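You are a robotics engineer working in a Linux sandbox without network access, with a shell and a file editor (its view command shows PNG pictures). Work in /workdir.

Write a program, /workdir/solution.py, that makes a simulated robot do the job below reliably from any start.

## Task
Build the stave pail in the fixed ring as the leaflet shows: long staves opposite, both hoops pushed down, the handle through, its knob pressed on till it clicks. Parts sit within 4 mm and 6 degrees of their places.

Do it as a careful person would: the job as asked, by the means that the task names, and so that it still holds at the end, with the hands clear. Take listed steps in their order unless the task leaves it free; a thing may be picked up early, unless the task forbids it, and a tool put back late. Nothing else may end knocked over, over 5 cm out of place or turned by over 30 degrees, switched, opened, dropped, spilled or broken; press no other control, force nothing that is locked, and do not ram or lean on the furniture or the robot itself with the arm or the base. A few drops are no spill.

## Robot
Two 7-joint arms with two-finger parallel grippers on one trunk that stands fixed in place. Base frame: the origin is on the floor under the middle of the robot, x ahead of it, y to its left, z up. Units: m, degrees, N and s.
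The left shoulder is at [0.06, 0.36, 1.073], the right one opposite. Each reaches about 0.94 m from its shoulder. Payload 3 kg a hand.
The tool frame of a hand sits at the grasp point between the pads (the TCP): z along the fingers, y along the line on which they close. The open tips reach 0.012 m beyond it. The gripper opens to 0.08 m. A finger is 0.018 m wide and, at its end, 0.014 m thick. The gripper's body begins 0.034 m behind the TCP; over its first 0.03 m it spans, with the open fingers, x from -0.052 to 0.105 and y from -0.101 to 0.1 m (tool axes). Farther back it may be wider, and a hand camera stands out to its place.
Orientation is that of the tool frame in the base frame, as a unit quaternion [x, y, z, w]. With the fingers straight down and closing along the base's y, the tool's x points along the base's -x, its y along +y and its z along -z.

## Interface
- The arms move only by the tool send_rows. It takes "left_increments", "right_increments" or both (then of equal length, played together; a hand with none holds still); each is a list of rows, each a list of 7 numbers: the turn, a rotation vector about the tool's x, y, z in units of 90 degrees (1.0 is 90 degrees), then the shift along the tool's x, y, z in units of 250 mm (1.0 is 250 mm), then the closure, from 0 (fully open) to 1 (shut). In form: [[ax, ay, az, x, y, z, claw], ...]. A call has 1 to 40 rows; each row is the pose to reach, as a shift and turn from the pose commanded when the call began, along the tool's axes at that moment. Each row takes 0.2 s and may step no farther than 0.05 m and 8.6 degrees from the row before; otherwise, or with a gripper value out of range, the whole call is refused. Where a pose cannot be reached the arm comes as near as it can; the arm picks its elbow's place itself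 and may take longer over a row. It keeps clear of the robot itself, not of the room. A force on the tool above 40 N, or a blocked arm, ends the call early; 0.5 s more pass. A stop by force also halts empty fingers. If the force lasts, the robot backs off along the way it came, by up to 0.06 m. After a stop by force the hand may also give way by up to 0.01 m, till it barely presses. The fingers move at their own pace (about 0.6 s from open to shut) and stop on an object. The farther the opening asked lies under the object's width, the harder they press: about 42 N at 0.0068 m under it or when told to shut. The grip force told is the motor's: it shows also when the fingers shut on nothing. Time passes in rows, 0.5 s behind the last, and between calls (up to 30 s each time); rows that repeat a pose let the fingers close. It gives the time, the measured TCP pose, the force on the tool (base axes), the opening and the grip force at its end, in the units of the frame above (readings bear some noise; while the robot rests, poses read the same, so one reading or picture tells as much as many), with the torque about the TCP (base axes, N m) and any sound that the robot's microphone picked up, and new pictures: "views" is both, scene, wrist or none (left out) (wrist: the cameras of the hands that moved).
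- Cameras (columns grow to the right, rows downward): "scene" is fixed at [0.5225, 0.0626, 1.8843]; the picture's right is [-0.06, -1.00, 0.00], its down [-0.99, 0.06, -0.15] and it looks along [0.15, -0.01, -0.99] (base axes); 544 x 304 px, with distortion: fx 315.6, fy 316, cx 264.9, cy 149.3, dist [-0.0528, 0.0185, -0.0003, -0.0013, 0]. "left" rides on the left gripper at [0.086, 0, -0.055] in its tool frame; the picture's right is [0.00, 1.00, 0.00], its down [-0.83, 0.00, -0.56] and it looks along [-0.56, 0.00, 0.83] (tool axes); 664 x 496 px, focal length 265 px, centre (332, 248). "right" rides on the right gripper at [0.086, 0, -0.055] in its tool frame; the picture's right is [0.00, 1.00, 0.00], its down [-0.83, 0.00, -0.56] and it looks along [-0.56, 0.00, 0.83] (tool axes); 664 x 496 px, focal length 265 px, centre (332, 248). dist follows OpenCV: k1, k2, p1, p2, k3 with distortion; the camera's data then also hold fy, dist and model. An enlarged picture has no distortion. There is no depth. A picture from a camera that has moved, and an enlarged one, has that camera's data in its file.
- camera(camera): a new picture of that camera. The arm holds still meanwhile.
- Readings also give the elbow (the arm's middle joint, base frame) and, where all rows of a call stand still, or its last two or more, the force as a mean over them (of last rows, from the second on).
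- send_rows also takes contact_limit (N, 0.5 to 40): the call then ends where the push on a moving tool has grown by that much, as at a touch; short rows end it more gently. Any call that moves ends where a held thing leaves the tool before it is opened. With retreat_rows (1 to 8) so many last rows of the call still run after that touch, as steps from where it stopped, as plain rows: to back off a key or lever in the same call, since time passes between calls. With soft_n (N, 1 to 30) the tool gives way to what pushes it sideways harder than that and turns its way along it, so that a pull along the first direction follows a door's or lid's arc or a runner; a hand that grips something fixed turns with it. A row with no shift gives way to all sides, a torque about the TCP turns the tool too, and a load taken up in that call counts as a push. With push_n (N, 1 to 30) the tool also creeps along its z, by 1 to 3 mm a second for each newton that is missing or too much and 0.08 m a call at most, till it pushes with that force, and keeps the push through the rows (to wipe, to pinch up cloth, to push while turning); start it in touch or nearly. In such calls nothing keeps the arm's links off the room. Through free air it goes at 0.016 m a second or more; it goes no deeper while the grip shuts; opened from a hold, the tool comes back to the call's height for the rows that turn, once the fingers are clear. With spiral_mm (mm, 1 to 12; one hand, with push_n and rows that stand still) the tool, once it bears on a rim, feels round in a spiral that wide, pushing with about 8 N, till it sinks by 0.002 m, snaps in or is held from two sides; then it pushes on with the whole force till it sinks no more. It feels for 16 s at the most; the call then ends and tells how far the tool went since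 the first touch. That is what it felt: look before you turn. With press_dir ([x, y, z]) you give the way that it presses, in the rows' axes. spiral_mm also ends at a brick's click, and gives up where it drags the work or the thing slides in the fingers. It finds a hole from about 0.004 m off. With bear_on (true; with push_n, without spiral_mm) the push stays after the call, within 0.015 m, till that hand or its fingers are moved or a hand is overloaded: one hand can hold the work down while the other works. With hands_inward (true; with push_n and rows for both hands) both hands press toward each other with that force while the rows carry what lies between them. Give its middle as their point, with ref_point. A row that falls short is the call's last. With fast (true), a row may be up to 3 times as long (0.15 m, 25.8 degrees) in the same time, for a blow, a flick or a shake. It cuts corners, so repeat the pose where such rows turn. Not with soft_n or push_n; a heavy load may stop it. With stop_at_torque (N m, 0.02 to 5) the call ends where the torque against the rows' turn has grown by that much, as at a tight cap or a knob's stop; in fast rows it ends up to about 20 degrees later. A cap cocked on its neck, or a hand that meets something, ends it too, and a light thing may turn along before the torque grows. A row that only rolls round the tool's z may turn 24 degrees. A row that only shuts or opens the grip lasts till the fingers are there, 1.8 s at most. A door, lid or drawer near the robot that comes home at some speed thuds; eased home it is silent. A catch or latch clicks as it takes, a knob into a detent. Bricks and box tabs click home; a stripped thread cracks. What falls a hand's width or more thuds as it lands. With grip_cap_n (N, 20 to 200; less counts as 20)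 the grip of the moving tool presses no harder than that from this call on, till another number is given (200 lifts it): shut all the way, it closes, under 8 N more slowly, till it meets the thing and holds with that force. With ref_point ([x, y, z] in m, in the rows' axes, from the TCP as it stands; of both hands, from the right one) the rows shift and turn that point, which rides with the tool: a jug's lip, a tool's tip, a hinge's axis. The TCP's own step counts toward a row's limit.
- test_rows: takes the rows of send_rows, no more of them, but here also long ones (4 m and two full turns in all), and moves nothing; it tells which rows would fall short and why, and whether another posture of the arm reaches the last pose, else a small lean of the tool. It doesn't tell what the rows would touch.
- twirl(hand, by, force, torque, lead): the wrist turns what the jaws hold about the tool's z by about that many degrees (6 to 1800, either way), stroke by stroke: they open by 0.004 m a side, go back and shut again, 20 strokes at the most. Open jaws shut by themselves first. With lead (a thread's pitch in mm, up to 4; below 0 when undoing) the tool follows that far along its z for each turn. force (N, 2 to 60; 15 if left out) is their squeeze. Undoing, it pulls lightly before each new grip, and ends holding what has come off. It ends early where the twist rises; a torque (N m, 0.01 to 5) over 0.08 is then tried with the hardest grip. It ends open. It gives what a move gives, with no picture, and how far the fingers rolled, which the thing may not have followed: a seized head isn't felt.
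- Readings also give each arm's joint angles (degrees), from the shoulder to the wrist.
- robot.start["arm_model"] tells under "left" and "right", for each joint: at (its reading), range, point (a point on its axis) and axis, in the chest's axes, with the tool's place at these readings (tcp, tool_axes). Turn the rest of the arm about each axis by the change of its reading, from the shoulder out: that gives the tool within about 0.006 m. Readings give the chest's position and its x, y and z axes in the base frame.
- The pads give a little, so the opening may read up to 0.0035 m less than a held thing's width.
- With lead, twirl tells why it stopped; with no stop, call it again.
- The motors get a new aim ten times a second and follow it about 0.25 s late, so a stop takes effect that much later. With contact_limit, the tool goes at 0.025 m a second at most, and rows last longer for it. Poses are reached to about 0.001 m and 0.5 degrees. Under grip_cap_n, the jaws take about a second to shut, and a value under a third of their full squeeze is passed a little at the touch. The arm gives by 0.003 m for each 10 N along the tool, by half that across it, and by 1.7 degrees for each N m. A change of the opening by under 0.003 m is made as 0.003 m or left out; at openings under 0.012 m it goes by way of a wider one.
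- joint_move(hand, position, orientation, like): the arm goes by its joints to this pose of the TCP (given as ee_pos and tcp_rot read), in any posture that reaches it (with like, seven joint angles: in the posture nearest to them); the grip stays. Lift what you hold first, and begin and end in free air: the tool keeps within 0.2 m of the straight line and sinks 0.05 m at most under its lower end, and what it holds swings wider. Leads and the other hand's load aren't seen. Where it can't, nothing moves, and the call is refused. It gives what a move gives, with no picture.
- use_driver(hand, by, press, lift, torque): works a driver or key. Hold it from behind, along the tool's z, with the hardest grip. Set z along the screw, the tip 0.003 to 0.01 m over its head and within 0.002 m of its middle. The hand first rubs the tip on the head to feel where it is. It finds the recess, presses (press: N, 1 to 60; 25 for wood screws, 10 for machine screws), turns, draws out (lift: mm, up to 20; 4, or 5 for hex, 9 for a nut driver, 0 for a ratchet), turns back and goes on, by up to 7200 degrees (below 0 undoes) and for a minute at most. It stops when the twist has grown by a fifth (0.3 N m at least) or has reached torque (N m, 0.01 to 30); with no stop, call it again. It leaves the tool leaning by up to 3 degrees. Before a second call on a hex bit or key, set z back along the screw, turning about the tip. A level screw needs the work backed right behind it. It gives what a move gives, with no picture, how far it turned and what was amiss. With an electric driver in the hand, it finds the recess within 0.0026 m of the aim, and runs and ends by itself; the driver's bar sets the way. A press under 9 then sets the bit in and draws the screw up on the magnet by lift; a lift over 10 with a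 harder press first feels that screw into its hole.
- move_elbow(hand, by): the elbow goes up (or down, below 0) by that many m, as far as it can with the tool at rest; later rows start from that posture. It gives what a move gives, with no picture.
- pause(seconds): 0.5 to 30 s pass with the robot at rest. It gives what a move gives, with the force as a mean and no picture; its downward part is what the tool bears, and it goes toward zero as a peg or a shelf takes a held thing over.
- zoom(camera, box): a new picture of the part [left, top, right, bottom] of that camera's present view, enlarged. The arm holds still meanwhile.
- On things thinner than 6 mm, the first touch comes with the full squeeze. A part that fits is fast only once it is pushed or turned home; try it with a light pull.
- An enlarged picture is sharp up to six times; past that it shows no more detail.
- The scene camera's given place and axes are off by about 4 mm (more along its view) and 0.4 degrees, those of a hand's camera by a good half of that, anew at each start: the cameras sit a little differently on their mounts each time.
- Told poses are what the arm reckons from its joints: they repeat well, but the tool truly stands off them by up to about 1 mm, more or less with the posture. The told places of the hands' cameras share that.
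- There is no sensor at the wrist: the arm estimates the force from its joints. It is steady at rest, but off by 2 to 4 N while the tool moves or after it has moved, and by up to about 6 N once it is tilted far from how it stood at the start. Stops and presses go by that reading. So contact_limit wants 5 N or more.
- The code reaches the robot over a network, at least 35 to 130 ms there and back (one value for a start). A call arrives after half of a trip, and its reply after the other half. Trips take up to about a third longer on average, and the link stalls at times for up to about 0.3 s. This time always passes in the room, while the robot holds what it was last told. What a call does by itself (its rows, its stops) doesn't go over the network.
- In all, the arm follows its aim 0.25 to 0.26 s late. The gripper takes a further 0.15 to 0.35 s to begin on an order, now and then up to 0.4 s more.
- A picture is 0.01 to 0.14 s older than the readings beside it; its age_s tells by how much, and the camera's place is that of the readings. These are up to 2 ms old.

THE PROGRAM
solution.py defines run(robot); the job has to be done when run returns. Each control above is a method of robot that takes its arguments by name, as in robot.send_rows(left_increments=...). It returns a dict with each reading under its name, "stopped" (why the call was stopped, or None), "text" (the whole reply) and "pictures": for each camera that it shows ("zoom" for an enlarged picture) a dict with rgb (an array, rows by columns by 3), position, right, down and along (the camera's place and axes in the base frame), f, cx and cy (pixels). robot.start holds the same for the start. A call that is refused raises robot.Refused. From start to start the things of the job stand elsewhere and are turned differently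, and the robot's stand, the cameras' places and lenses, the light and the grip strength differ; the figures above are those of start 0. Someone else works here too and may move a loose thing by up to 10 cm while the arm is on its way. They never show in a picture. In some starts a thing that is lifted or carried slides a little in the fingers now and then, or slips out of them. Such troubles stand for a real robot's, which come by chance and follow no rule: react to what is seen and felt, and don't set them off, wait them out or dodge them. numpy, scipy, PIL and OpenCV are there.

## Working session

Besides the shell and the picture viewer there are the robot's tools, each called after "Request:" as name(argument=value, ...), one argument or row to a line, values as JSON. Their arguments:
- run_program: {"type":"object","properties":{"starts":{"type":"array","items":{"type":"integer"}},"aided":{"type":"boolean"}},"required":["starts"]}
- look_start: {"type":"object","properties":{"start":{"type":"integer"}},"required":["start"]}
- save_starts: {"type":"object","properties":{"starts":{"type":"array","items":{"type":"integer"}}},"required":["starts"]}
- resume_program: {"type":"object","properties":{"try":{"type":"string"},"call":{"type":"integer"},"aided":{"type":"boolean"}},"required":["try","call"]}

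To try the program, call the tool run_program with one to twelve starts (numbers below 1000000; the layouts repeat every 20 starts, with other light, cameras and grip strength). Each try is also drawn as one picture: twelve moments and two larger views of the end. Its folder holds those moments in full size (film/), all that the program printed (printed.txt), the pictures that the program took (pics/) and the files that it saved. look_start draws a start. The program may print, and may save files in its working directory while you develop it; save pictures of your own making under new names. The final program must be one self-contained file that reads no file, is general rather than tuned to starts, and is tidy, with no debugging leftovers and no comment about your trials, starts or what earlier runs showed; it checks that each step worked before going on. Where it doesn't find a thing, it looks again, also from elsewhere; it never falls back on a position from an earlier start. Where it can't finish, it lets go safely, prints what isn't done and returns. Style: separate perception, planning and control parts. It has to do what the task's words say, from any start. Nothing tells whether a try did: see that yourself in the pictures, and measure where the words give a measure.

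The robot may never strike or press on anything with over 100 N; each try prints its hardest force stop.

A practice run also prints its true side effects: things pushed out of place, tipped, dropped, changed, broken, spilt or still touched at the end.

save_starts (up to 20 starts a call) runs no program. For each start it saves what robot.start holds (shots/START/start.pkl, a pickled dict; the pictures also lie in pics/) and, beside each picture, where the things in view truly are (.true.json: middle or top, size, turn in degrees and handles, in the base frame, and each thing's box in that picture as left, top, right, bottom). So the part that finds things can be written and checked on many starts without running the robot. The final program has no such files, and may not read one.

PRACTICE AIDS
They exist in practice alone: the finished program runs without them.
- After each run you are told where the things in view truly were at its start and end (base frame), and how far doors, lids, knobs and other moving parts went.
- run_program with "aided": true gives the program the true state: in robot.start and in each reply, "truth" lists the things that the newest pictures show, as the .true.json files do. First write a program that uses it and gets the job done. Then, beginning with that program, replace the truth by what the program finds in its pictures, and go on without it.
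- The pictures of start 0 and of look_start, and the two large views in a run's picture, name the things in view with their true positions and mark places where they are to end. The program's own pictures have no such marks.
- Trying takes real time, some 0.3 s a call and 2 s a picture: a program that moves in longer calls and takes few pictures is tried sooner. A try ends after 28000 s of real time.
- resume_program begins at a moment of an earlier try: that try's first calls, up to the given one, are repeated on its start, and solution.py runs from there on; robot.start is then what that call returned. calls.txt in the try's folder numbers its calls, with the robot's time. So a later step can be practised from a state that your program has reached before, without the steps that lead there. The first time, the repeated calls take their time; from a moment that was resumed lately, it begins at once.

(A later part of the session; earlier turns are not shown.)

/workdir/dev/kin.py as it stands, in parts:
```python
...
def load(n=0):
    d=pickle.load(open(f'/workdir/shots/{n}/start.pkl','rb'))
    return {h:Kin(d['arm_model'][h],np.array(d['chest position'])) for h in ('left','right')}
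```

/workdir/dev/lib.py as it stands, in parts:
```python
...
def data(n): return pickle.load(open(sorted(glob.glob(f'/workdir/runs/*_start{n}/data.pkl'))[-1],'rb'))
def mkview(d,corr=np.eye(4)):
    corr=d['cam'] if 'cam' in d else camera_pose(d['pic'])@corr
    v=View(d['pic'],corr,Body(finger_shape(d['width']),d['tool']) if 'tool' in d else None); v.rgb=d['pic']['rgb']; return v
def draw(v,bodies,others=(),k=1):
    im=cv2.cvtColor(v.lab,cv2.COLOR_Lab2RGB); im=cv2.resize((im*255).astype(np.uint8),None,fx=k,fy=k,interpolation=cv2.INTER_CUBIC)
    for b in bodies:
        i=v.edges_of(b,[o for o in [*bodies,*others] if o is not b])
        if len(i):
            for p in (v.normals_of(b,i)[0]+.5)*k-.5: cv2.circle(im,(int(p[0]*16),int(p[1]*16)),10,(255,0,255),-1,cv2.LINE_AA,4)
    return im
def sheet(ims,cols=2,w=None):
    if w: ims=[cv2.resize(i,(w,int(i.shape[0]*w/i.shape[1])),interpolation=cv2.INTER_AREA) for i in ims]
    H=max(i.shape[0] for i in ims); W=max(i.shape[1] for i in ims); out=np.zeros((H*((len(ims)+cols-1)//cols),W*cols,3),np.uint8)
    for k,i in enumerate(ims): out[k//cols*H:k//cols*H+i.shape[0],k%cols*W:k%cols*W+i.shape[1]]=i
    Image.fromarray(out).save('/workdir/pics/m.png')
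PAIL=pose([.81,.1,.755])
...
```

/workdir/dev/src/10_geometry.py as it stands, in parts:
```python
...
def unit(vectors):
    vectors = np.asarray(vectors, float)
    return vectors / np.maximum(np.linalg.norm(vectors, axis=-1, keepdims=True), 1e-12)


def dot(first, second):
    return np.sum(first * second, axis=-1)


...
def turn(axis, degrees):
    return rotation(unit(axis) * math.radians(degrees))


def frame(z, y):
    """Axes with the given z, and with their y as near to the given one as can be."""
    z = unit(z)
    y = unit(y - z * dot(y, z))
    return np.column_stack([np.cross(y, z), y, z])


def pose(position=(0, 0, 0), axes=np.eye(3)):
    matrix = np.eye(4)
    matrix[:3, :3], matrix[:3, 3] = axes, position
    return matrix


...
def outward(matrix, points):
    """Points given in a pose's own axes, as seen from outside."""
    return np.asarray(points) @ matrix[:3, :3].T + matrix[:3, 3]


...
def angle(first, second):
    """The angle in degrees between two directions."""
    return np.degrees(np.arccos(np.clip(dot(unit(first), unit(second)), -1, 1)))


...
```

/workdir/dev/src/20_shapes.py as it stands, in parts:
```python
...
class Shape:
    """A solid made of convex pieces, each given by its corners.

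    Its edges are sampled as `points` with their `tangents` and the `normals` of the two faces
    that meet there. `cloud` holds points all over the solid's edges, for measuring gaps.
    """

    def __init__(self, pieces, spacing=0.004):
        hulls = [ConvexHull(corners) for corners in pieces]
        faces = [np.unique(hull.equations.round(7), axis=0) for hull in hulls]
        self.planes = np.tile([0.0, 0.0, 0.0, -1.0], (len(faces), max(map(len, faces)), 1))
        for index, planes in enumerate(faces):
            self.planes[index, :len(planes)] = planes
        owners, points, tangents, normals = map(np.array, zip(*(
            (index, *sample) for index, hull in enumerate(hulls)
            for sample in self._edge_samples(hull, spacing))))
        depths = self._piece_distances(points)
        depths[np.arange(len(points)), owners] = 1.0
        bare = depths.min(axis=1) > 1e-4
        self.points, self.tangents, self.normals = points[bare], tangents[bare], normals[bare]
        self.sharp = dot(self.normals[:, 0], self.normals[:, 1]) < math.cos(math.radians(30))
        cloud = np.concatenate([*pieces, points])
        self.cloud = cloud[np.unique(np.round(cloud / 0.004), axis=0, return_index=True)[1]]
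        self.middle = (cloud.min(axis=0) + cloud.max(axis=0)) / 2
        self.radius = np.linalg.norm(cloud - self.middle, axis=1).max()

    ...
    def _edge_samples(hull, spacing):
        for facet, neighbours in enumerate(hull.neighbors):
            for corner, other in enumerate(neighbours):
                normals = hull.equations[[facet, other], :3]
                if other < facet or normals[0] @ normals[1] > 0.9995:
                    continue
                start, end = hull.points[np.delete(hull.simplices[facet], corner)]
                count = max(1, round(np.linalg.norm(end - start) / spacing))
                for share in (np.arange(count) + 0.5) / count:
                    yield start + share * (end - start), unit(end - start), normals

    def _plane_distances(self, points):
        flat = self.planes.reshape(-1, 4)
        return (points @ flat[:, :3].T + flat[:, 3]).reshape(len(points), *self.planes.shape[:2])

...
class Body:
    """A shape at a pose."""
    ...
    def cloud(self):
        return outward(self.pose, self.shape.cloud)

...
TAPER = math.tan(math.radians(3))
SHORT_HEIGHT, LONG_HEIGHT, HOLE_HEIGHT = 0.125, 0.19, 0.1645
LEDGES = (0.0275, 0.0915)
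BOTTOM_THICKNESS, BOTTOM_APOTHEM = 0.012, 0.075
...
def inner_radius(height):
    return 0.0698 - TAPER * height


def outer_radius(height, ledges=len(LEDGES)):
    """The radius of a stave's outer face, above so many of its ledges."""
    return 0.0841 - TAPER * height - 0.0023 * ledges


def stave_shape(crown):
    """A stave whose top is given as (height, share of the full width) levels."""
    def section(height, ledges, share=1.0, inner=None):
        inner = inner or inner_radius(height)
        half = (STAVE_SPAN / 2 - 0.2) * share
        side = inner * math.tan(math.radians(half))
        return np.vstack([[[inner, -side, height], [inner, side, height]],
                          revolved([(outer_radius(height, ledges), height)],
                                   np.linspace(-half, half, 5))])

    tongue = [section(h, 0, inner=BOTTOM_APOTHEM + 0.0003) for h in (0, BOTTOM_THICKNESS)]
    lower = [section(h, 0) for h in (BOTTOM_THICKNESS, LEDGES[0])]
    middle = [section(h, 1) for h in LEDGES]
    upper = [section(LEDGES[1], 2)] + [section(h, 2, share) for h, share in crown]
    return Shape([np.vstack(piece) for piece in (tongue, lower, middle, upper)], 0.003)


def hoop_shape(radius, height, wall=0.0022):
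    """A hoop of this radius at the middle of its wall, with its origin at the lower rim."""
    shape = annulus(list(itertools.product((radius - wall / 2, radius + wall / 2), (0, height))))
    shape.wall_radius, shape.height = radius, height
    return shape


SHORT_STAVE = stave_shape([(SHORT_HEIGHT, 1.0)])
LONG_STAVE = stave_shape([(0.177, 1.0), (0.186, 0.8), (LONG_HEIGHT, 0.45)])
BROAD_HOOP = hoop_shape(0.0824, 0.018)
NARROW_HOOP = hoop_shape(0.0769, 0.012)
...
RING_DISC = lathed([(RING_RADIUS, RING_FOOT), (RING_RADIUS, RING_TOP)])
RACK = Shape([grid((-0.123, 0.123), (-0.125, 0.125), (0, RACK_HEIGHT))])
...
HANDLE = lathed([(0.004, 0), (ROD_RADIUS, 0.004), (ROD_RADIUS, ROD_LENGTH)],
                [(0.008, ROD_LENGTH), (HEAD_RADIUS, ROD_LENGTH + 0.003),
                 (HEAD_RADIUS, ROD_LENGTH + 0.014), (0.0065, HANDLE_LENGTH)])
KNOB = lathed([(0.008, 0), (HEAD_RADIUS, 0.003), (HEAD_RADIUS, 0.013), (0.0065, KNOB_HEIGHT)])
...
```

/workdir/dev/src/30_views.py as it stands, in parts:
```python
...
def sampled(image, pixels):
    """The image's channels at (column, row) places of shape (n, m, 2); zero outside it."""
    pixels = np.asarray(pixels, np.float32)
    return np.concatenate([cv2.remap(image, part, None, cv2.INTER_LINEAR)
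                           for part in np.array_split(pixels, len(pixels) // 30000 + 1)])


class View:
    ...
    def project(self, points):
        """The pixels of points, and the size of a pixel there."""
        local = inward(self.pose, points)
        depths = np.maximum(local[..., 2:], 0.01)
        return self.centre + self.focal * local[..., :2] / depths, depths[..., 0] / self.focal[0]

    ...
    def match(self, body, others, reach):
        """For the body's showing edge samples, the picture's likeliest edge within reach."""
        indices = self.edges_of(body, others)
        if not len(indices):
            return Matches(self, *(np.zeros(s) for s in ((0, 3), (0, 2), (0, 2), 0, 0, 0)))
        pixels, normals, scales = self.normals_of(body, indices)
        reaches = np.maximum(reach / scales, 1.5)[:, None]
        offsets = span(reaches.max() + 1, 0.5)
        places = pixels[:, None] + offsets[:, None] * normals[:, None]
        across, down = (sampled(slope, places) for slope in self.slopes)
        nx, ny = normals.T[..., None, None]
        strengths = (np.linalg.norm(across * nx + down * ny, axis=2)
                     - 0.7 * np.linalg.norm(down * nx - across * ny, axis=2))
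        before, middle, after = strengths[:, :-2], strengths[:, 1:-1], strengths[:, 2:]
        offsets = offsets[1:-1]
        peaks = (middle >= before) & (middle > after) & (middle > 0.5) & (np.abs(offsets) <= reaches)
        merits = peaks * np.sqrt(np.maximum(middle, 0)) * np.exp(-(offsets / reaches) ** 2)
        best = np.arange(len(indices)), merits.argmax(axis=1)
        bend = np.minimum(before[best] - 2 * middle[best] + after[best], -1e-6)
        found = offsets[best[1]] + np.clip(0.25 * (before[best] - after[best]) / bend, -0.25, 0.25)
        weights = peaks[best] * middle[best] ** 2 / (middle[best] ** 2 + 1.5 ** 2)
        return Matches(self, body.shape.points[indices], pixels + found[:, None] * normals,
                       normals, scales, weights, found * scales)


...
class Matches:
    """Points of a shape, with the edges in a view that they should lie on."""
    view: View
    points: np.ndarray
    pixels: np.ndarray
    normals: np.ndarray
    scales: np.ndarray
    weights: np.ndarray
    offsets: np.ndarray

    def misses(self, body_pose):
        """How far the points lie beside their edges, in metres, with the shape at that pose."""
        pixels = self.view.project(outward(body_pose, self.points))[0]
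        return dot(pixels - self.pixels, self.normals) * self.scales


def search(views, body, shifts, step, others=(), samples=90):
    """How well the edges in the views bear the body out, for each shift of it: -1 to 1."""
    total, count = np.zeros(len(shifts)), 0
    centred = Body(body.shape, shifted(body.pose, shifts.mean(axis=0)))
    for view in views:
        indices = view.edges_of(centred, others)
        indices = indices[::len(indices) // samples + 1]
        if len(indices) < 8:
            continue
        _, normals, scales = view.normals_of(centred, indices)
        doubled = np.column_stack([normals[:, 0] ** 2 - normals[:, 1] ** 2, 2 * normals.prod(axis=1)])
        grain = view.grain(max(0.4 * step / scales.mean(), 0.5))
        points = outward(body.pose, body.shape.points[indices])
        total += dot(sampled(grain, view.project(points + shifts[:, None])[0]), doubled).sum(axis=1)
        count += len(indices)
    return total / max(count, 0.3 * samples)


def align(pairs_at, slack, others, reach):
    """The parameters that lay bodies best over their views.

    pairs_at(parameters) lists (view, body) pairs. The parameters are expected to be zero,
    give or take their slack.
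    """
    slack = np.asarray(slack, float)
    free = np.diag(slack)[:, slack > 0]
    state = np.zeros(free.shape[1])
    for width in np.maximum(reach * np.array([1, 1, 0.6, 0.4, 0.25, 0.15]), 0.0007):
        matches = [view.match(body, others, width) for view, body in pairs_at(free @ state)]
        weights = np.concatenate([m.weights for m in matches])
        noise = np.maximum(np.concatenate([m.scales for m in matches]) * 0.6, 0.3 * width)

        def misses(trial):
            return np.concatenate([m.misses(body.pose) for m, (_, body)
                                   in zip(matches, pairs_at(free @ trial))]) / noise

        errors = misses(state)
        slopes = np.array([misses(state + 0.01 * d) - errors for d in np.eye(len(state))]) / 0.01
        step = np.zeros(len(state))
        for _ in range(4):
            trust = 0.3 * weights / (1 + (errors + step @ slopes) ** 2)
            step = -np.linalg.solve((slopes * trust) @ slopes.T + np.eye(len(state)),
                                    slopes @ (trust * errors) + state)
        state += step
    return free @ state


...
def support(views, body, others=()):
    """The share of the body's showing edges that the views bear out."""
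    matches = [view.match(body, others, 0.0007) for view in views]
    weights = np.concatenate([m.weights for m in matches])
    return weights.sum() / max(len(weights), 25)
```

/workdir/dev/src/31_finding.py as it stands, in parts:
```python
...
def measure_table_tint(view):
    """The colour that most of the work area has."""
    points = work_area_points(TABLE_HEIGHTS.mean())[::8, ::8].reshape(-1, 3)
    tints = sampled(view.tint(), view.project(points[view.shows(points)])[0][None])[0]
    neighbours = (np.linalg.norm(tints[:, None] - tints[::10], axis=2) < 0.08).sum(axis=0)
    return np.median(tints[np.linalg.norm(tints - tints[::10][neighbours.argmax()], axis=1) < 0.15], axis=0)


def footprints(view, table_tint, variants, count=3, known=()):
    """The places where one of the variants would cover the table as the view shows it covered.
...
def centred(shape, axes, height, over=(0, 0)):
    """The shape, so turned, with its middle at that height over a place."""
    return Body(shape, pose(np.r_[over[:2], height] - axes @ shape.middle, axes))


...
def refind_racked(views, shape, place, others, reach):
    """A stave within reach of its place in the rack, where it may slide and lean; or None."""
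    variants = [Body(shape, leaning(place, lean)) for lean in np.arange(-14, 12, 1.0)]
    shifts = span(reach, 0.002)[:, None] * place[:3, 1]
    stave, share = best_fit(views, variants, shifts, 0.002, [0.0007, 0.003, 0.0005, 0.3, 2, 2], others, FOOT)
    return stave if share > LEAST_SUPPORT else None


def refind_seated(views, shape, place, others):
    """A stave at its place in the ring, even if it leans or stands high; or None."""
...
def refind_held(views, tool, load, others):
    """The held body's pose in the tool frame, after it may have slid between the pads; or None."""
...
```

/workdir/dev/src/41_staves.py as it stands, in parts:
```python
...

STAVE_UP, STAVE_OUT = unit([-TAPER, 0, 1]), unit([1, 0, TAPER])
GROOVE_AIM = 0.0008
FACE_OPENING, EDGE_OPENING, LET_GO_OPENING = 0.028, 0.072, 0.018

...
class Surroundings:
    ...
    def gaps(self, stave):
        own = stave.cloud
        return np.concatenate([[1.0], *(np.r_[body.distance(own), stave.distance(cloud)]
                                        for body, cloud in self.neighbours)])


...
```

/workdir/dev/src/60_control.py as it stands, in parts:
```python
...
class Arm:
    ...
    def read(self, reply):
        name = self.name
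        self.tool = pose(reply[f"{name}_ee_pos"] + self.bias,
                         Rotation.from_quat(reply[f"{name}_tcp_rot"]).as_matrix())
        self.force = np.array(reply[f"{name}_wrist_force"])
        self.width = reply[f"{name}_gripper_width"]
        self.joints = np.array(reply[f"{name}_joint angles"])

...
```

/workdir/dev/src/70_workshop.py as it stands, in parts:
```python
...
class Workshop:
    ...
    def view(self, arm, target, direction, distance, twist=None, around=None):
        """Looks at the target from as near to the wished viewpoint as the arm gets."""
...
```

```bash
cd /workdir; cp -r dev/src dev/src_024; python3 - <<'E'
import re
p='dev/src/20_shapes.py'; s=open(p).read()
s=s.replace('''    that meet there. `cloud` holds points all over the solid's edges, for measuring gaps.
''','''    that meet there. Samples of one edge err together, so the longer it is, the less are their
    `votes`. `cloud` holds points all over the solid's edges, for measuring gaps.
''')
s=s.replace("owners, points, tangents, normals = map(","owners, points, tangents, normals, votes = map(")
s=s.replace("""        self.sharp =""","""        self.votes = votes[bare]
        self.sharp =""")
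s=s.replace("yield start + share * (end - start), unit(end - start), normals","yield start + share * (end - start), unit(end - start), normals, 5 / (4 + count)")
s=s.replace("LEDGES = (0.0275, 0.0915)","LEDGES = (0.028, 0.092)")
s=s.replace("return 0.0698 - TAPER * height","return 0.06965 - TAPER * height")
s=s.replace("return 0.0841 - TAPER * height - 0.0023 * ledges","return 0.08425 - TAPER * height - 0.00215 * ledges")
s=s.replace("section(h, 0, inner=BOTTOM_APOTHEM + 0.0003)","section(h, 0, 0.97, BOTTOM_APOTHEM + 0.0005)")
open(p,'w').write(s)
p='dev/src/30_views.py'; s=open(p).read()
s=s.replace("((0, 3), (0, 2), (0, 2), 0, 0, 0)))","((0, 3), (0, 2), (0, 2), 0, 0, 0)))")
s=s.replace("""                       normals, scales, weights, found * scales)""","""                       normals, scales, weights, body.shape.votes[indices])""")
s=s.replace("""    weights: np.ndarray
    offsets: np.ndarray""","""    weights: np.ndarray
    votes: np.ndarray""")
s=s.replace("""        weights = np.concatenate([m.weights for m in matches])
        noise""","""        weights = np.concatenate([m.weights * m.votes for m in matches])
        noise""")
s=s.replace("trust = 0.3 * weights","trust = 0.6 * weights")
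s=s.replace("""    weights = np.concatenate([m.weights for m in matches])
    return weights.sum() / max(len(weights), 25)""","""    return sum(m.weights @ m.votes for m in matches) / max(sum(m.votes.sum() for m in matches), 12)""")
s=s.replace("""        total += dot(sampled(grain, view.project(points + shifts[:, None])[0]), doubled).sum(axis=1)
        count += len(indices)
    return total / max(count, 0.3 * samples)""","""        votes = body.shape.votes[indices] / body.shape.votes.mean()
        total += dot(sampled(grain, view.project(points + shifts[:, None])[0]), doubled) @ votes
        count += votes.sum()
    return total / max(count, 0.3 * samples)""")
open(p,'w').write(s)
E
cat > dev/replay.py <<'E'
exec(open('/workdir/dev/lib.py').read())
import sys
np.set_printoptions(precision=1)
L=pickle.load(open(sys.argv[1]+'/log.pkl','rb')); G=globals(); B=lambda x: Body(G[x[0]],x[1]); off=np.array([0,.0007,.0005])
first=None
for r in L:
    d=r['views'][0]; vs=[mkview(x) for x in r['views']]; a=r['args']; t0=time.time()
    if r['fn']=='refind_racked': b=refind_racked(vs,G[a[0]],a[1],[B(x) for x in a[2]],a[3]); first=None
    elif r['fn']=='refind_seated': b=refind_seated(vs,G[a[0]],a[1],[B(x) for x in a[2]])
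    else:
        first=first or B(a[1]); b=refind_held(vs,a[0],first,[B(x) for x in a[2]]); b=b and Body(b.shape,a[0]@b.pose)
    if not b: print(d['call'],'NONE'); continue
    t=min(d['truth'],key=lambda t:np.linalg.norm(np.array(t['centre'])-b.middle))
    print(d['call'],r['fn'][7:],'LS'[b.shape is SHORT_STAVE],d['arm'][0],(b.middle+off-t['centre'])@b.pose[:3,:3]*1e3,'tilt %s/%.1f'%(t['tilt'],angle(b.pose[:3,2],Z)),'sup %.2f'%support(vs,b,[B(x) for x in a[2]]),'%.1fs'%(time.time()-t0))
E
python3 dev/replay.py runs/024_start1
```

```text
95 racked L r [-0.8  0.   0.1] tilt 0/0.5 sup 0.65 0.1s
100 held L r [-0.4 -0.2  0.1] tilt 0/0.3 sup 0.70 0.1s
105 held L r [-1.1  0.4 -0.3] tilt 0/0.4 sup 0.85 0.2s
107 held L r [-1.5  0.6 -0.5] tilt 0/0.1 sup 0.83 0.2s
114 seated L r [-1.  -0.1 -0.2] tilt 0/0.3 sup 0.81 0.4s
127 racked L l [-0.6 -0.9  0. ] tilt 0/0.0 sup 0.61 0.1s
132 held L l [-0.2 -0.7  0.2] tilt 0/0.4 sup 0.74 0.2s
139 held L l [ 0.  -0.7  1.2] tilt 1/0.7 sup 0.70 0.2s
141 held L l [1.  0.2 1.2] tilt 1/0.7 sup 0.78 0.2s
147 held L l [-0.2 -0.3  1. ] tilt 0/0.4 sup 0.72 0.2s
154 seated L l [ 0.1 -0.1  0.2] tilt 0/0.2 sup 0.73 0.4s
163 racked S l [ 0.8 -0.2  0.6] tilt 0/0.0 sup 0.89 0.1s
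168 held S l [-0.4 -0.4  0.1] tilt 0/0.3 sup 0.78 0.2s
173 held S l [-0.3  0.7 -0.1] tilt 10/10.1 sup 0.89 0.1s
175 held S l [-0.4  1.7 -6.6] tilt 6/5.4 sup 0.48 0.1s
184 seated S l [ 0.3 -0.9  0.5] tilt 0/2.1 sup 0.93 0.4s
196 racked S r [ 0.7 -0.3  0.9] tilt 0/0.1 sup 0.86 0.1s
201 held S r [ 0.4 -0.7 -0.2] tilt 0/0.2 sup 0.83 0.2s
206 held S r [ 0.4 -0.3  0.3] tilt 1/1.3 sup 0.82 0.1s
208 held S r [ 0.5 -0.8  0.2] tilt 1/1.3 sup 0.82 0.1s
221 racked S l [ 0.3 -0.8  0.7] tilt 0/0.1 sup 0.83 0.1s
226 held S l [-0.1 -0.3 -0.6] tilt 0/0.1 sup 0.79 0.1s
232 held S l [0.  0.1 0.5] tilt 11/11.2 sup 0.87 0.2s
234 held S l [ 0.1 -0.1  0. ] tilt 11/10.9 sup 0.89 0.2s
240 held S l [-0.4  1.2  0.1] tilt 9/9.1 sup 0.82 0.2s
246 held S l [ 0.3 -0.9 -1.9] tilt 10/9.5 sup 0.86 0.2s
254 seated S l [0.2 0.  0.8] tilt 0/0.1 sup 0.84 0.4s
264 racked S r [ 0.9 -0.5  0.9] tilt 0/0.1 sup 0.86 0.1s
269 held S r [-0.  -0.6  0.4] tilt 0/0.2 sup 0.83 0.2s
274 held S r [ 0.2 -0.6  0.5] tilt 1/0.9 sup 0.83 0.1s
276 held S r [-0.3  0.2  1.5] tilt 2/1.2 sup 0.82 0.1s
282 held S r [ 0.2 -0.8  0.6] tilt 2/1.8 sup 0.82 0.2s
288 held S r [-0.1 -0.7 -0.2] tilt 2/1.5 sup 0.82 0.1s
300 racked S l [-0.6  0.2  0.6] tilt 0/0.1 sup 0.86 0.1s
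305 held S l [-0.2 -0.1 -0.6] tilt 0/0.2 sup 0.84 0.1s
311 held S l [0.2 0.3 0. ] tilt 10/9.6 sup 0.86 0.1s
313 held S l [ 0.7  0.4 -0.5] tilt 8/7.4 sup 0.89 0.2s
321 seated S l [0.7 0.1 1.2] tilt 0/0.3 sup 0.84 0.4s
332 racked S r [ 0.7 -0.2  0.8] tilt 0/0.1 sup 0.90 0.1s
337 held S r [0.4 0.2 0.1] tilt 0/0.4 sup 0.81 0.2s
342 held S r [ 0.  -0.4  0.2] tilt 1/1.3 sup 0.81 0.1s
344 held S r [ 0.1 -0.2  0.4] tilt 2/1.7 sup 0.79 0.1s
359 racked S l [ 0.4 -0.4  0.6] tilt 0/0.1 sup 0.85 0.1s
364 held S l [-0.  -0.8 -0.3] tilt 0/0.3 sup 0.83 0.1s
```

```bash
cd /workdir; cat > /tmp/a.py <<'E'
exec(open('dev/lib.py').read())
L=pickle.load(open('runs/024_start1/log.pkl','rb'))
G=globals()
B=lambda x: Body(G[x[0]],x[1])
ims=[]
for r in L:
    d=r['views'][0]
    if d['call'] in (95,127,175,139):
        v=mkview(d); a=r['args']
        if r['fn']=='refind_racked': b=refind_racked([v],G[a[0]],a[1],[B(x) for x in a[2]],a[3])
        else: b=Body(G[a[1][0]],a[0]@a[1][1])
        ims.append(draw(v,[b],[B(x) for x in a[2]],k=1))
sheet(ims,2)
E
rm -f pics/m.png; python3 /tmp/a.py
```

```text
(no output)
```

View /workdir/pics/m.png

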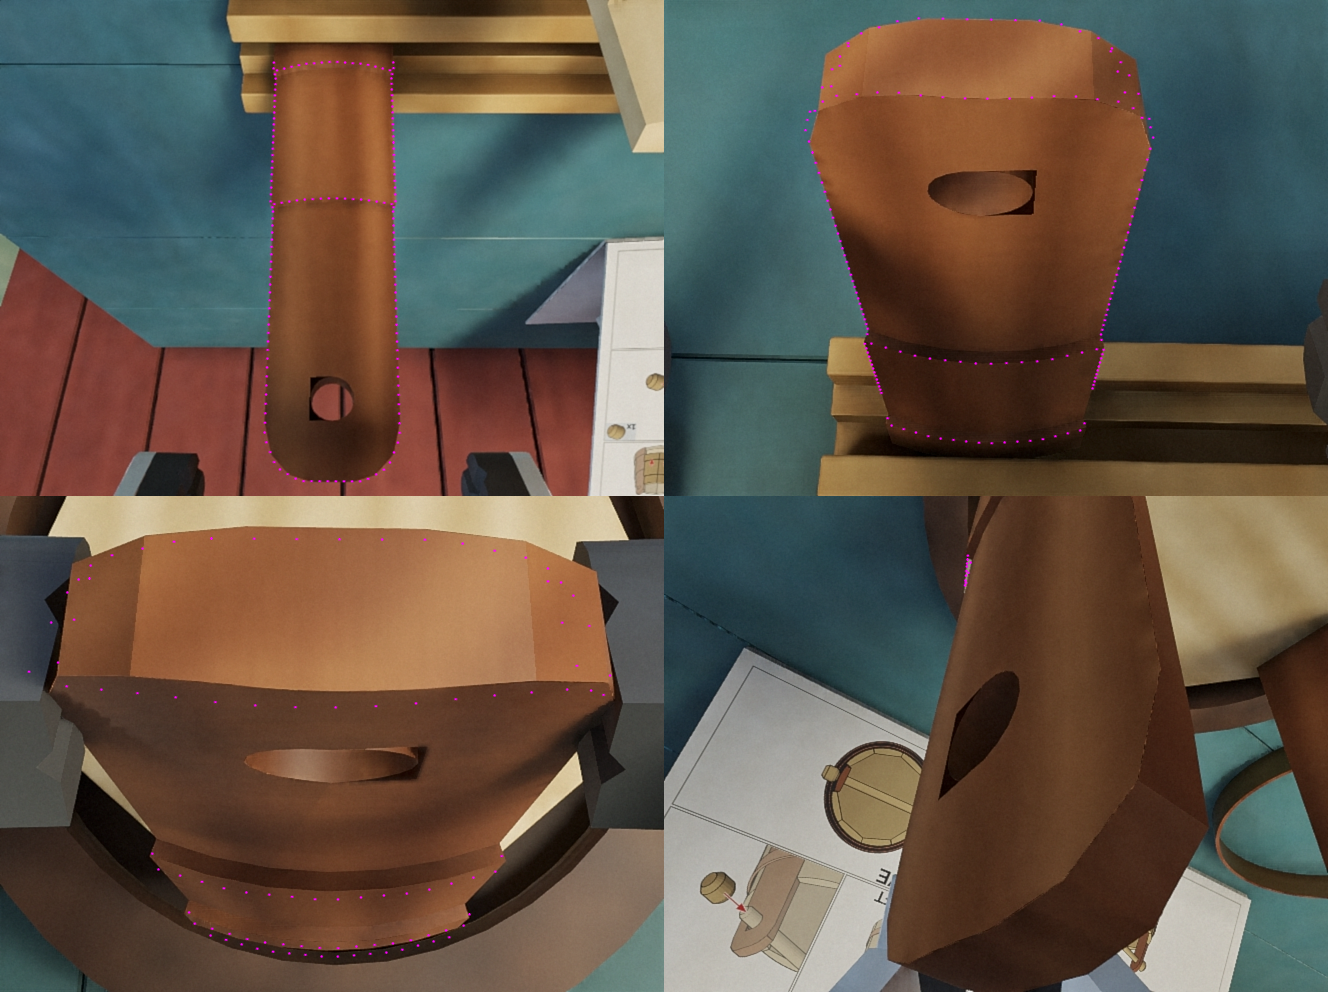

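```bash
cd /workdir; python3 - <<'E'
p='dev/src/20_shapes.py'; s=open(p).read()
s=s.replace('''    def _plane_distances(self, points):''','''    def add_outline(self, points, normal):
        """Adds a closed line that shows on a face, such as the rim of a hole."""
        self.points = np.r_[self.points, points]
        self.tangents = np.r_[self.tangents, unit(np.roll(points, -1, axis=0) - np.roll(points, 1, axis=0))]
        self.normals = np.r_[self.normals, np.tile(normal, (len(points), 2, 1))]
        self.votes = np.r_[self.votes, np.full(len(points), 0.7)]
        self.sharp = np.r_[self.sharp, np.full(len(points), True)]

    def _plane_distances(self, points):''')
s=s.replace('''def hoop_shape(''','''def holed(stave):
    """The stave with the rims of the handle's hole on both its faces."""
    turns = np.radians(np.arange(0, 360, 18))
    ys, zs = HOLE_RADIUS * np.cos(turns), HOLE_HEIGHT + HOLE_RADIUS * np.sin(turns)
    stave.add_outline(np.column_stack([inner_radius(zs), ys, zs]), -STAVE_OUT)
    stave.add_outline(np.column_stack([np.sqrt(outer_radius(zs) ** 2 - ys ** 2), ys, zs]), STAVE_OUT)
    return stave


def hoop_shape(''')
s=s.replace("SHORT_HEIGHT, LONG_HEIGHT, HOLE_HEIGHT = 0.125, 0.19, 0.1645","STAVE_UP, STAVE_OUT = unit([-TAPER, 0, 1]), unit([1, 0, TAPER])\nSHORT_HEIGHT, LONG_HEIGHT = 0.125, 0.19\nHOLE_HEIGHT, HOLE_RADIUS = 0.1645, 0.007")
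s=s.replace("LONG_STAVE = stave_shape([(0.177, 1.0), (0.186, 0.8), (LONG_HEIGHT, 0.45)])","LONG_STAVE = holed(stave_shape([(0.177, 1.0), (0.186, 0.8), (LONG_HEIGHT, 0.45)]))")
open(p,'w').write(s)
p='dev/src/41_staves.py'; s=open(p).read()
s=s.replace("STAVE_UP, STAVE_OUT = unit([-TAPER, 0, 1]), unit([1, 0, TAPER])\n","")
open(p,'w').write(s)
E
cat > /tmp/a.py <<'E'
exec(open('dev/lib.py').read())
L=pickle.load(open('runs/024_start1/log.pkl','rb'))
G=globals()
B=lambda x: Body(G[x[0]],x[1])
ims=[]
for r in L:
    d=r['views'][0]
    if d['call'] in (95,100,114,127,132,139):
        v=mkview(d); a=r['args']
        if r['fn']=='refind_racked': b=refind_racked([v],G[a[0]],a[1],[B(x) for x in a[2]],a[3])
        elif r['fn']=='refind_seated': b=refind_seated([v],G[a[0]],a[1],[B(x) for x in a[2]])
        else: b=refind_held([v],a[0],B(a[1]),[B(x) for x in a[2]]); b.pose=a[0]@b.pose
        P=v.project(b.cloud[b.shape.cloud[:,2]>.15])[0]; c=(P.min(0)+P.max(0))/2; k=min(6,max(1,int(440/np.ptp(P,axis=0).max()+.5))); 
        im=cv2.getRectSubPix(draw(v,[b],[],k=k),(440,440),tuple(map(float,c*k))); ims.append(im)
        if d['call']==95:
            # back-project onto mid plane for measuring
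            ys=np.arange(-.03,.03,.0001); zs=np.arange(.195,.145,-.0001); Yy,Zz=np.meshgrid(ys,zs); pts=np.dstack([np.sqrt(outer_radius(Zz)**2-Yy**2),Yy,Zz])
            o=sampled(v.rgb,v.project(outward(b.pose,pts))[0]); o[::50]=o[::50]//2; o[:,::50]=o[:,::50]//2; Image.fromarray(o).save('pics/o.png')
sheet(ims,3)
E
rm -f pics/m.png; python3 /tmp/a.py
```

```text
(no output)
```

View /workdir/pics/m.png

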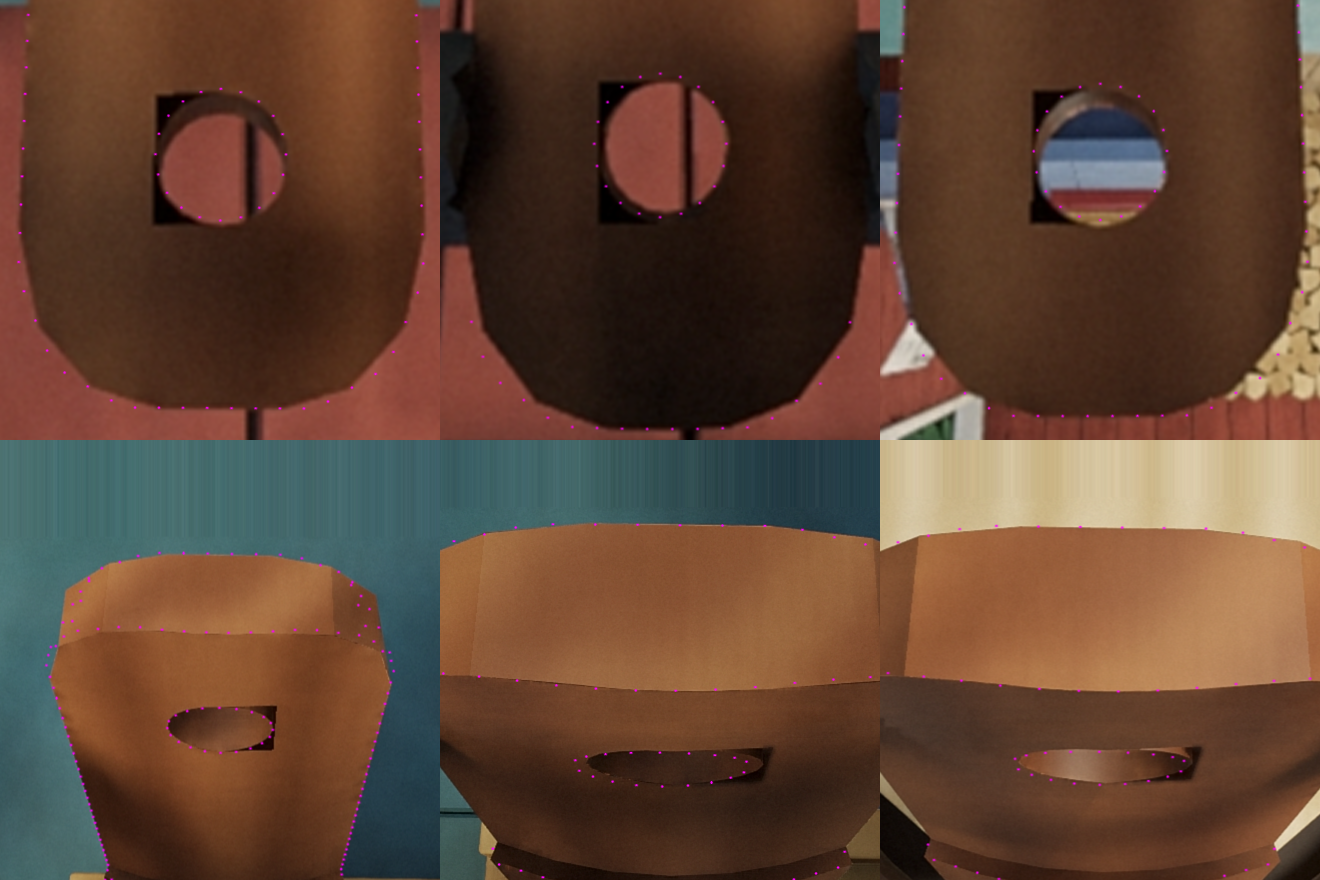

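View /workdir/pics/o.png

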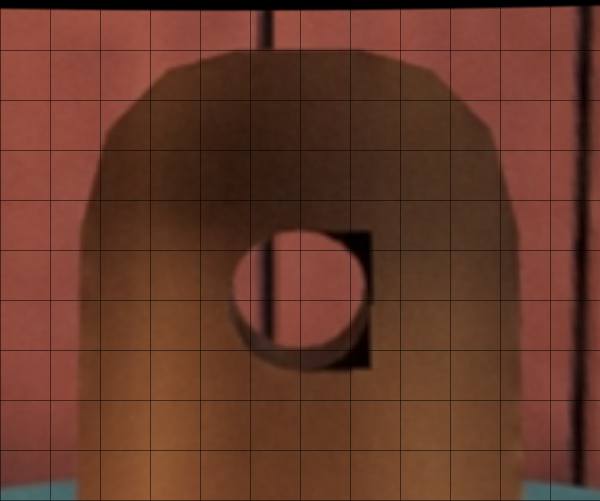

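```bash
cd /workdir; python3 - <<'E'
p='dev/src/20_shapes.py'; s=open(p).read()
s=s.replace("[(0.177, 1.0), (0.186, 0.8), (LONG_HEIGHT, 0.45)]","[(0.171, 1.0), (0.182, 0.9), (0.188, 0.63), (LONG_HEIGHT, 0.3)]").replace("0.1645, 0.007","0.165, 0.007")
open(p,'w').write(s)
E
python3 dev/replay.py runs/024_start1 | head -11; cat dev/t7.py dev/t8.py dev/t9.py | head -150
```

```text
95 racked L r [-0.7  0.   0.2] tilt 0/0.5 sup 0.77 0.1s
100 held L r [-0.6 -0.3  0.1] tilt 0/0.3 sup 0.79 0.2s
105 held L r [-1.   0.4 -0.1] tilt 0/0.4 sup 0.85 0.2s
107 held L r [-1.4  0.6 -0.5] tilt 0/0.2 sup 0.83 0.2s
114 seated L r [-0.7 -0.1  0.1] tilt 0/0.3 sup 0.85 0.4s
127 racked L l [-0.6 -0.8  0. ] tilt 0/0.1 sup 0.70 0.1s
132 held L l [-0.2 -0.6  0.6] tilt 0/0.3 sup 0.78 0.2s
139 held L l [-0.  -0.7  1.4] tilt 1/0.7 sup 0.77 0.2s
141 held L l [ 0.7 -0.  -0.4] tilt 1/0.8 sup 0.78 0.2s
147 held L l [-0.3 -0.2  0.6] tilt 0/0.3 sup 0.77 0.2s
154 seated L l [ 0.1 -0.1  0.2] tilt 0/0.2 sup 0.82 0.4s
VERB=False
def snd(r): return [l for l in r['text'].split('\n') if not l.startswith(('left','right','chest','time'))]
def hoopgrip(r,phi,flip,z):
    return T4([r,0,z],frame(rot([1,0,0],phi)@[0,0,-1.],[flip,0,0]))
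def run(robot):
    L,A=arms(robot); tr={t['name']:t for t in robot.start['truth']}
    for name,r,h in (('broad hoop',0.0824,0.018),('narrow hoop',0.0769,0.012)):
        c=tr[name]['centre']; G=hoopgrip(r,0,-1,0.014); P=T4([c[0],c[1],0.74],Rz(180))@G
        to(L,P,dz=0.15,claw=0.6,step=.045,turn=8); fine(L,up(P,.03)); to(L,P,step=0.015); to(L,P,claw=1); print(L.width,L.grip,L.q)
        to(L,P,dz=0.05,step=0.015); L.go([P[0,3]-.03,P[1,3],1.0])
        S=T4([C[0],C[1],0.88],Rz(180))@G
        to(L,S,dz=0.11); report(robot,'above') if 0 else print([(t['centre'],t['tilt']) for t in robot.camera(camera='left')['truth'] if t['name']==name])
        fine(L,up(S,.08)); to(L,S,dz=0.02,step=0.015); r=to(L,S,step=0.005,contact_limit=6)
        r=to(L,S,claw=cl(0.012),hold=4); print(snd(r)); to(L,S,dz=0.12); park(L); report(robot,name)
VERB=False
def snd(r): return [l for l in r['text'].split('\n') if not l.startswith(('left','right','chest','time'))]
def tru(r,*names): return [(t['name'],t['centre'],t['tilt'],t['yaw']) for t in r['truth'] if t['name'] in names]
def run(robot):
    L,A=arms(robot); tr={t['name']:t for t in robot.start['truth']}
    R=rot([1,0,0],-40)@Rz(90)@DOWN; print(R[:,2],R[:,0])
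    P=T4([0.644,0.213,0.758]-0.003*R[:,2],R)
    to(L,P,dz=0.12,claw=0.5,step=.045,turn=8); fine(L,up(P,.03)); L.zoom([0.644,0.2,0.758],0.1); to(L,P,step=0.015); to(L,P,claw=1); print(L.width,L.grip,L.q)
    to(L,P,dz=0.1,step=0.015); L.look()
    S=T4([0.811,0.172+0.011,0.919]-0.003*R[:,2],R)
    L.go(P[:3,3]+[0,0.15,0.17]); L.go(S[:3,3]+[0,0.19,0]); fine(L,T4(S[:3,3]+[0,0.165,0],R))
    p,Rc=cam_pose(np.array([0.60,0.0,1.04]),[0.81,0.17,0.92],[-0.6,0.8,0]); print(p,split(Rc),margin('right',T4(p,Rc)))
    A.go(p,Rc,step=.045,turn=8); A.zoom([0.81,0.17,0.92],0.1); print(tru(robot.camera(camera='right'),'pail handle','long stave'))
    for d in (0.15,0.13,0.04,0.02,0.002):
        L.go(S[:3,3]+[0,d,0],step=0.005,contact_limit=6); print(d,L.f,tru(robot.camera(camera='right'),'pail handle','long stave'))
    A.zoom([0.81,0.03,0.92],0.08)
    k=tr['handle knob']['centre']; K=T4([k[0],k[1],0.757],Rz(90)@DOWN)
    to(A,K,dz=0.12,claw=0.5,step=.045,turn=8); fine(A,up(K,.03)); A.zoom(k,0.06); to(A,K,step=0.015); to(A,K,claw=1); print(A.width)
    to(A,K,dz=0.12,step=0.015); A.zoom(A.cp,0.06)
    A.go([0.7,-0.1,0.97],rot([1,0,0],90)@Rz(90)@DOWN); print(A.q); A.zoom(A.cp,0.06)
    A.go([0.7,-0.1,1.0],rot([1,0,0],130)@Rz(90)@DOWN); print(A.q)
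    c=robot.start['pictures']['scene']; d=A.p-np.array(c['position']); u=c['cx']+c['f']*(d@c['right'])/(d@c['along']); v=c['cy']+c['f']*(d@c['down'])/(d@c['along'])
    robot.zoom(camera='scene',box=[int(u-27),int(v-15),int(u+27),int(v+15)])
    t=A.last['time']; A.jm([0.5,-0.45,1.05],DOWN,[0,-15,0,138,0,57,-10]); print(A.last['time']-t,A.last['text'][-300:])
VERB=False
def snd(r): return [l for l in r['text'].split('\n') if not l.startswith(('left','right','chest','time'))]
def tru(r,*names): return [(t['name'][-5:],t['centre'],t['tilt'],t['yaw']) for t in r['truth'] if t['name'] in names]
def run(robot):
    L,A=arms(robot)
    K=T4([0.671,0.014,0.757],Rz(31)@DOWN)
    A.go([0.62,-0.02,1.0],K[:3,:3]); to(A,K,dz=0.12,claw=0.5,step=.045,turn=8); fine(A,up(K,.03)); to(A,K,step=0.015); to(A,K,claw=1); print(A.width,A.f)
    to(A,K,dz=0.12,step=0.015)
    R=rot([1,0,0],90)@Rz(-90)@DOWN
    A.go([0.68,-0.08,0.98]); A.go([0.75,-0.1,0.95],R); print(A.q)
    S=T4([0.8115,0.015-0.017,0.9195],R); to(A,S,back=0.03); fine(A,up(S,0,0.008)); A.zoom(A.cp+[0,0.02,0],0.07)
    y0=L.p[1]
    for d in np.arange(0,0.03,0.002):
        r=to(A,S,back=-d,hold=2); L.read(r); print('d%.0f'%(d*1e3),'R',A.p[1],A.f,'L',round((L.p[1]-y0)*1e3,1),L.f,snd(r))
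        if L.p[1]-y0>0.0004: r=L.go(L.cp-[0,L.p[1]-y0,0],hold=2); print('   L',round((L.p[1]-y0)*1e3,1),L.f,snd(r))
        if snd(r) or A.f[1]<-33: break
    print(tru(robot.camera(camera='right'),'pail handle','long stave','handle knob')); A.zoom(A.cp+[0,0.02,0],0.07)
    A.go(A.p); L.go(L.p)
    A.go(A.cp,claw=0.5,hold=2); A.go(A.cp-[0,0.05,0]); L.go(L.cp,claw=0.5,hold=2); L.go(L.cp-0.06*L.cR[:,2]); A.zoom([0.81,0.02,0.92],0.07);  print(tru(robot.camera(camera='right'),'pail handle','long stave','handle knob'))
```

```bash
cd /workdir; sed -i 's/for m in matches), 12)/for m in matches), 20)/' dev/src/30_views.py; cat > /tmp/a.py <<'E'
exec(open('dev/lib.py').read())
ims=[]
for n in (2,3,4,5,9):
    D=data(n); 
    if n==2: print(D.keys(),[(d['tag'],d['arm']) for d in D['views']])
    d=D['views'][0]; v=mkview(d); tint=measure_table_tint(v); T={t['name']:t for t in (d.get('truth') or D['truth'])}
    known=[Body(RING_DISC,PAIL),Body(RACK,pose([.75,-.18,.74]))]
    out=[]
    for name,vs in (('broad hoop',[centred(BROAD_HOOP,np.eye(3),.749)]),('narrow hoop',[centred(NARROW_HOOP,np.eye(3),.746)]),
        ('pail handle',[centred(HANDLE,frame(turn(Z,a)@X,Z),.758) for a in range(0,360,6)]),('handle knob',[centred(KNOB,np.eye(3),.75)])):
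        t=time.time(); c=footprints(v,tint,vs,4,known); 
        if name in T: print(n,name,'%.1fs'%(time.time()-t),[np.round((b.middle-T[name]['centre'])[:2]*1e3).astype(int).tolist() for b in c])
        out+=c[:1]
    ims.append(draw(v,out))
sheet(ims[:4],2)
E
rm -f pics/m.png; python3 /tmp/a.py
```

```text
Traceback (most recent call last):
  File "/tmp/a.py", line 5, in <module>
    if n==2: print(D.keys(),[(d['tag'],d['arm']) for d in D['views']])
                                       ~^^^^^^^
KeyError: 'arm'
```

```bash
cd /workdir; python3 - <<'E'
import pickle
D=pickle.load(open('runs/023_start3/data.pkl','rb')); print(D.keys(),[(d['tag'],d.get('arm'),list(d.keys())) for d in D['views']][:3],[(d['tag'],d.get('arm')) for d in D['views']])
E
```

```text
dict_keys(['views', 'truth', 'start']) [('park', 'left', ['tag', 'arm', 'pic', 'tool', 'width', 'mount']), ('park', 'right', ['tag', 'arm', 'pic', 'tool', 'width', 'mount']), ('scene', None, ['tag', 'pic'])] [('park', 'left'), ('park', 'right'), ('scene', None), ('survey', 'left'), ('cal', 'left'), ('cal', 'left'), ('cal', 'left'), ('cal', 'left'), ('cal', 'left'), ('cal', 'left'), ('cal', 'left'), ('cal', 'right'), ('cal', 'right'), ('cal', 'right'), ('cal', 'right'), ('cal', 'right'), ('cal', 'right'), ('cal', 'right'), ('rack', 'right'), ('rack', 'right'), ('rack', 'right'), ('rack', 'right'), ('rack', 'right')]
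```

```bash
cd /workdir; sed -i "s/    if n==2: print.*//; s/d=D\['views'\]\[0\]/d=[x for x in D['views'] if x['tag']=='survey'][0]/" /tmp/a.py; rm -f pics/m.png; python3 /tmp/a.py
```

```text
2 broad hoop 0.1s [[4, 4], [-200, 184]]
2 narrow hoop 0.1s [[1, 9], [215, -179]]
2 pail handle 0.8s [[2, 4], [72, -184], [136, -184], [298, -392]]
2 handle knob 0.0s [[243, -344], [5, 222], [-1, 2], [7, 192]]
3 broad hoop 0.1s [[2, -4], [-190, 146]]
3 narrow hoop 0.1s [[0, -3], [196, -161]]
3 pail handle 0.8s [[292, -394], [246, -296], [268, -346], [0, -2]]
3 handle knob 0.0s [[185, -325], [283, -321], [-51, 235], [-47, 97]]
4 broad hoop 0.1s [[2, 5], [-188, 121]]
4 narrow hoop 0.1s [[0, 6], [208, -116]]
4 pail handle 0.8s [[2, 4], [74, -178], [132, -178], [298, -392]]
4 handle knob 0.0s [[201, -347], [1, 7], [-37, 213], [-33, 77]]
5 broad hoop 0.1s [[5, 4], [-215, 46]]
5 narrow hoop 0.0s [[2, 6], [234, -48]]
5 pail handle 0.8s [[2, 2], [72, -182], [134, -182], [302, -402]]
5 handle knob 0.0s [[1, 3], [41, 207], [281, -365], [43, 177]]
9 broad hoop 0.1s [[6, 1], [-230, 161], [-40, -643]]
9 narrow hoop 0.1s [[1, 3], [245, -167]]
9 pail handle 0.8s [[0, -2], [292, -388], [272, -348], [238, -266]]
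9 handle knob 0.0s [[12, 231], [248, -323], [0, -5], [18, 91]]
```

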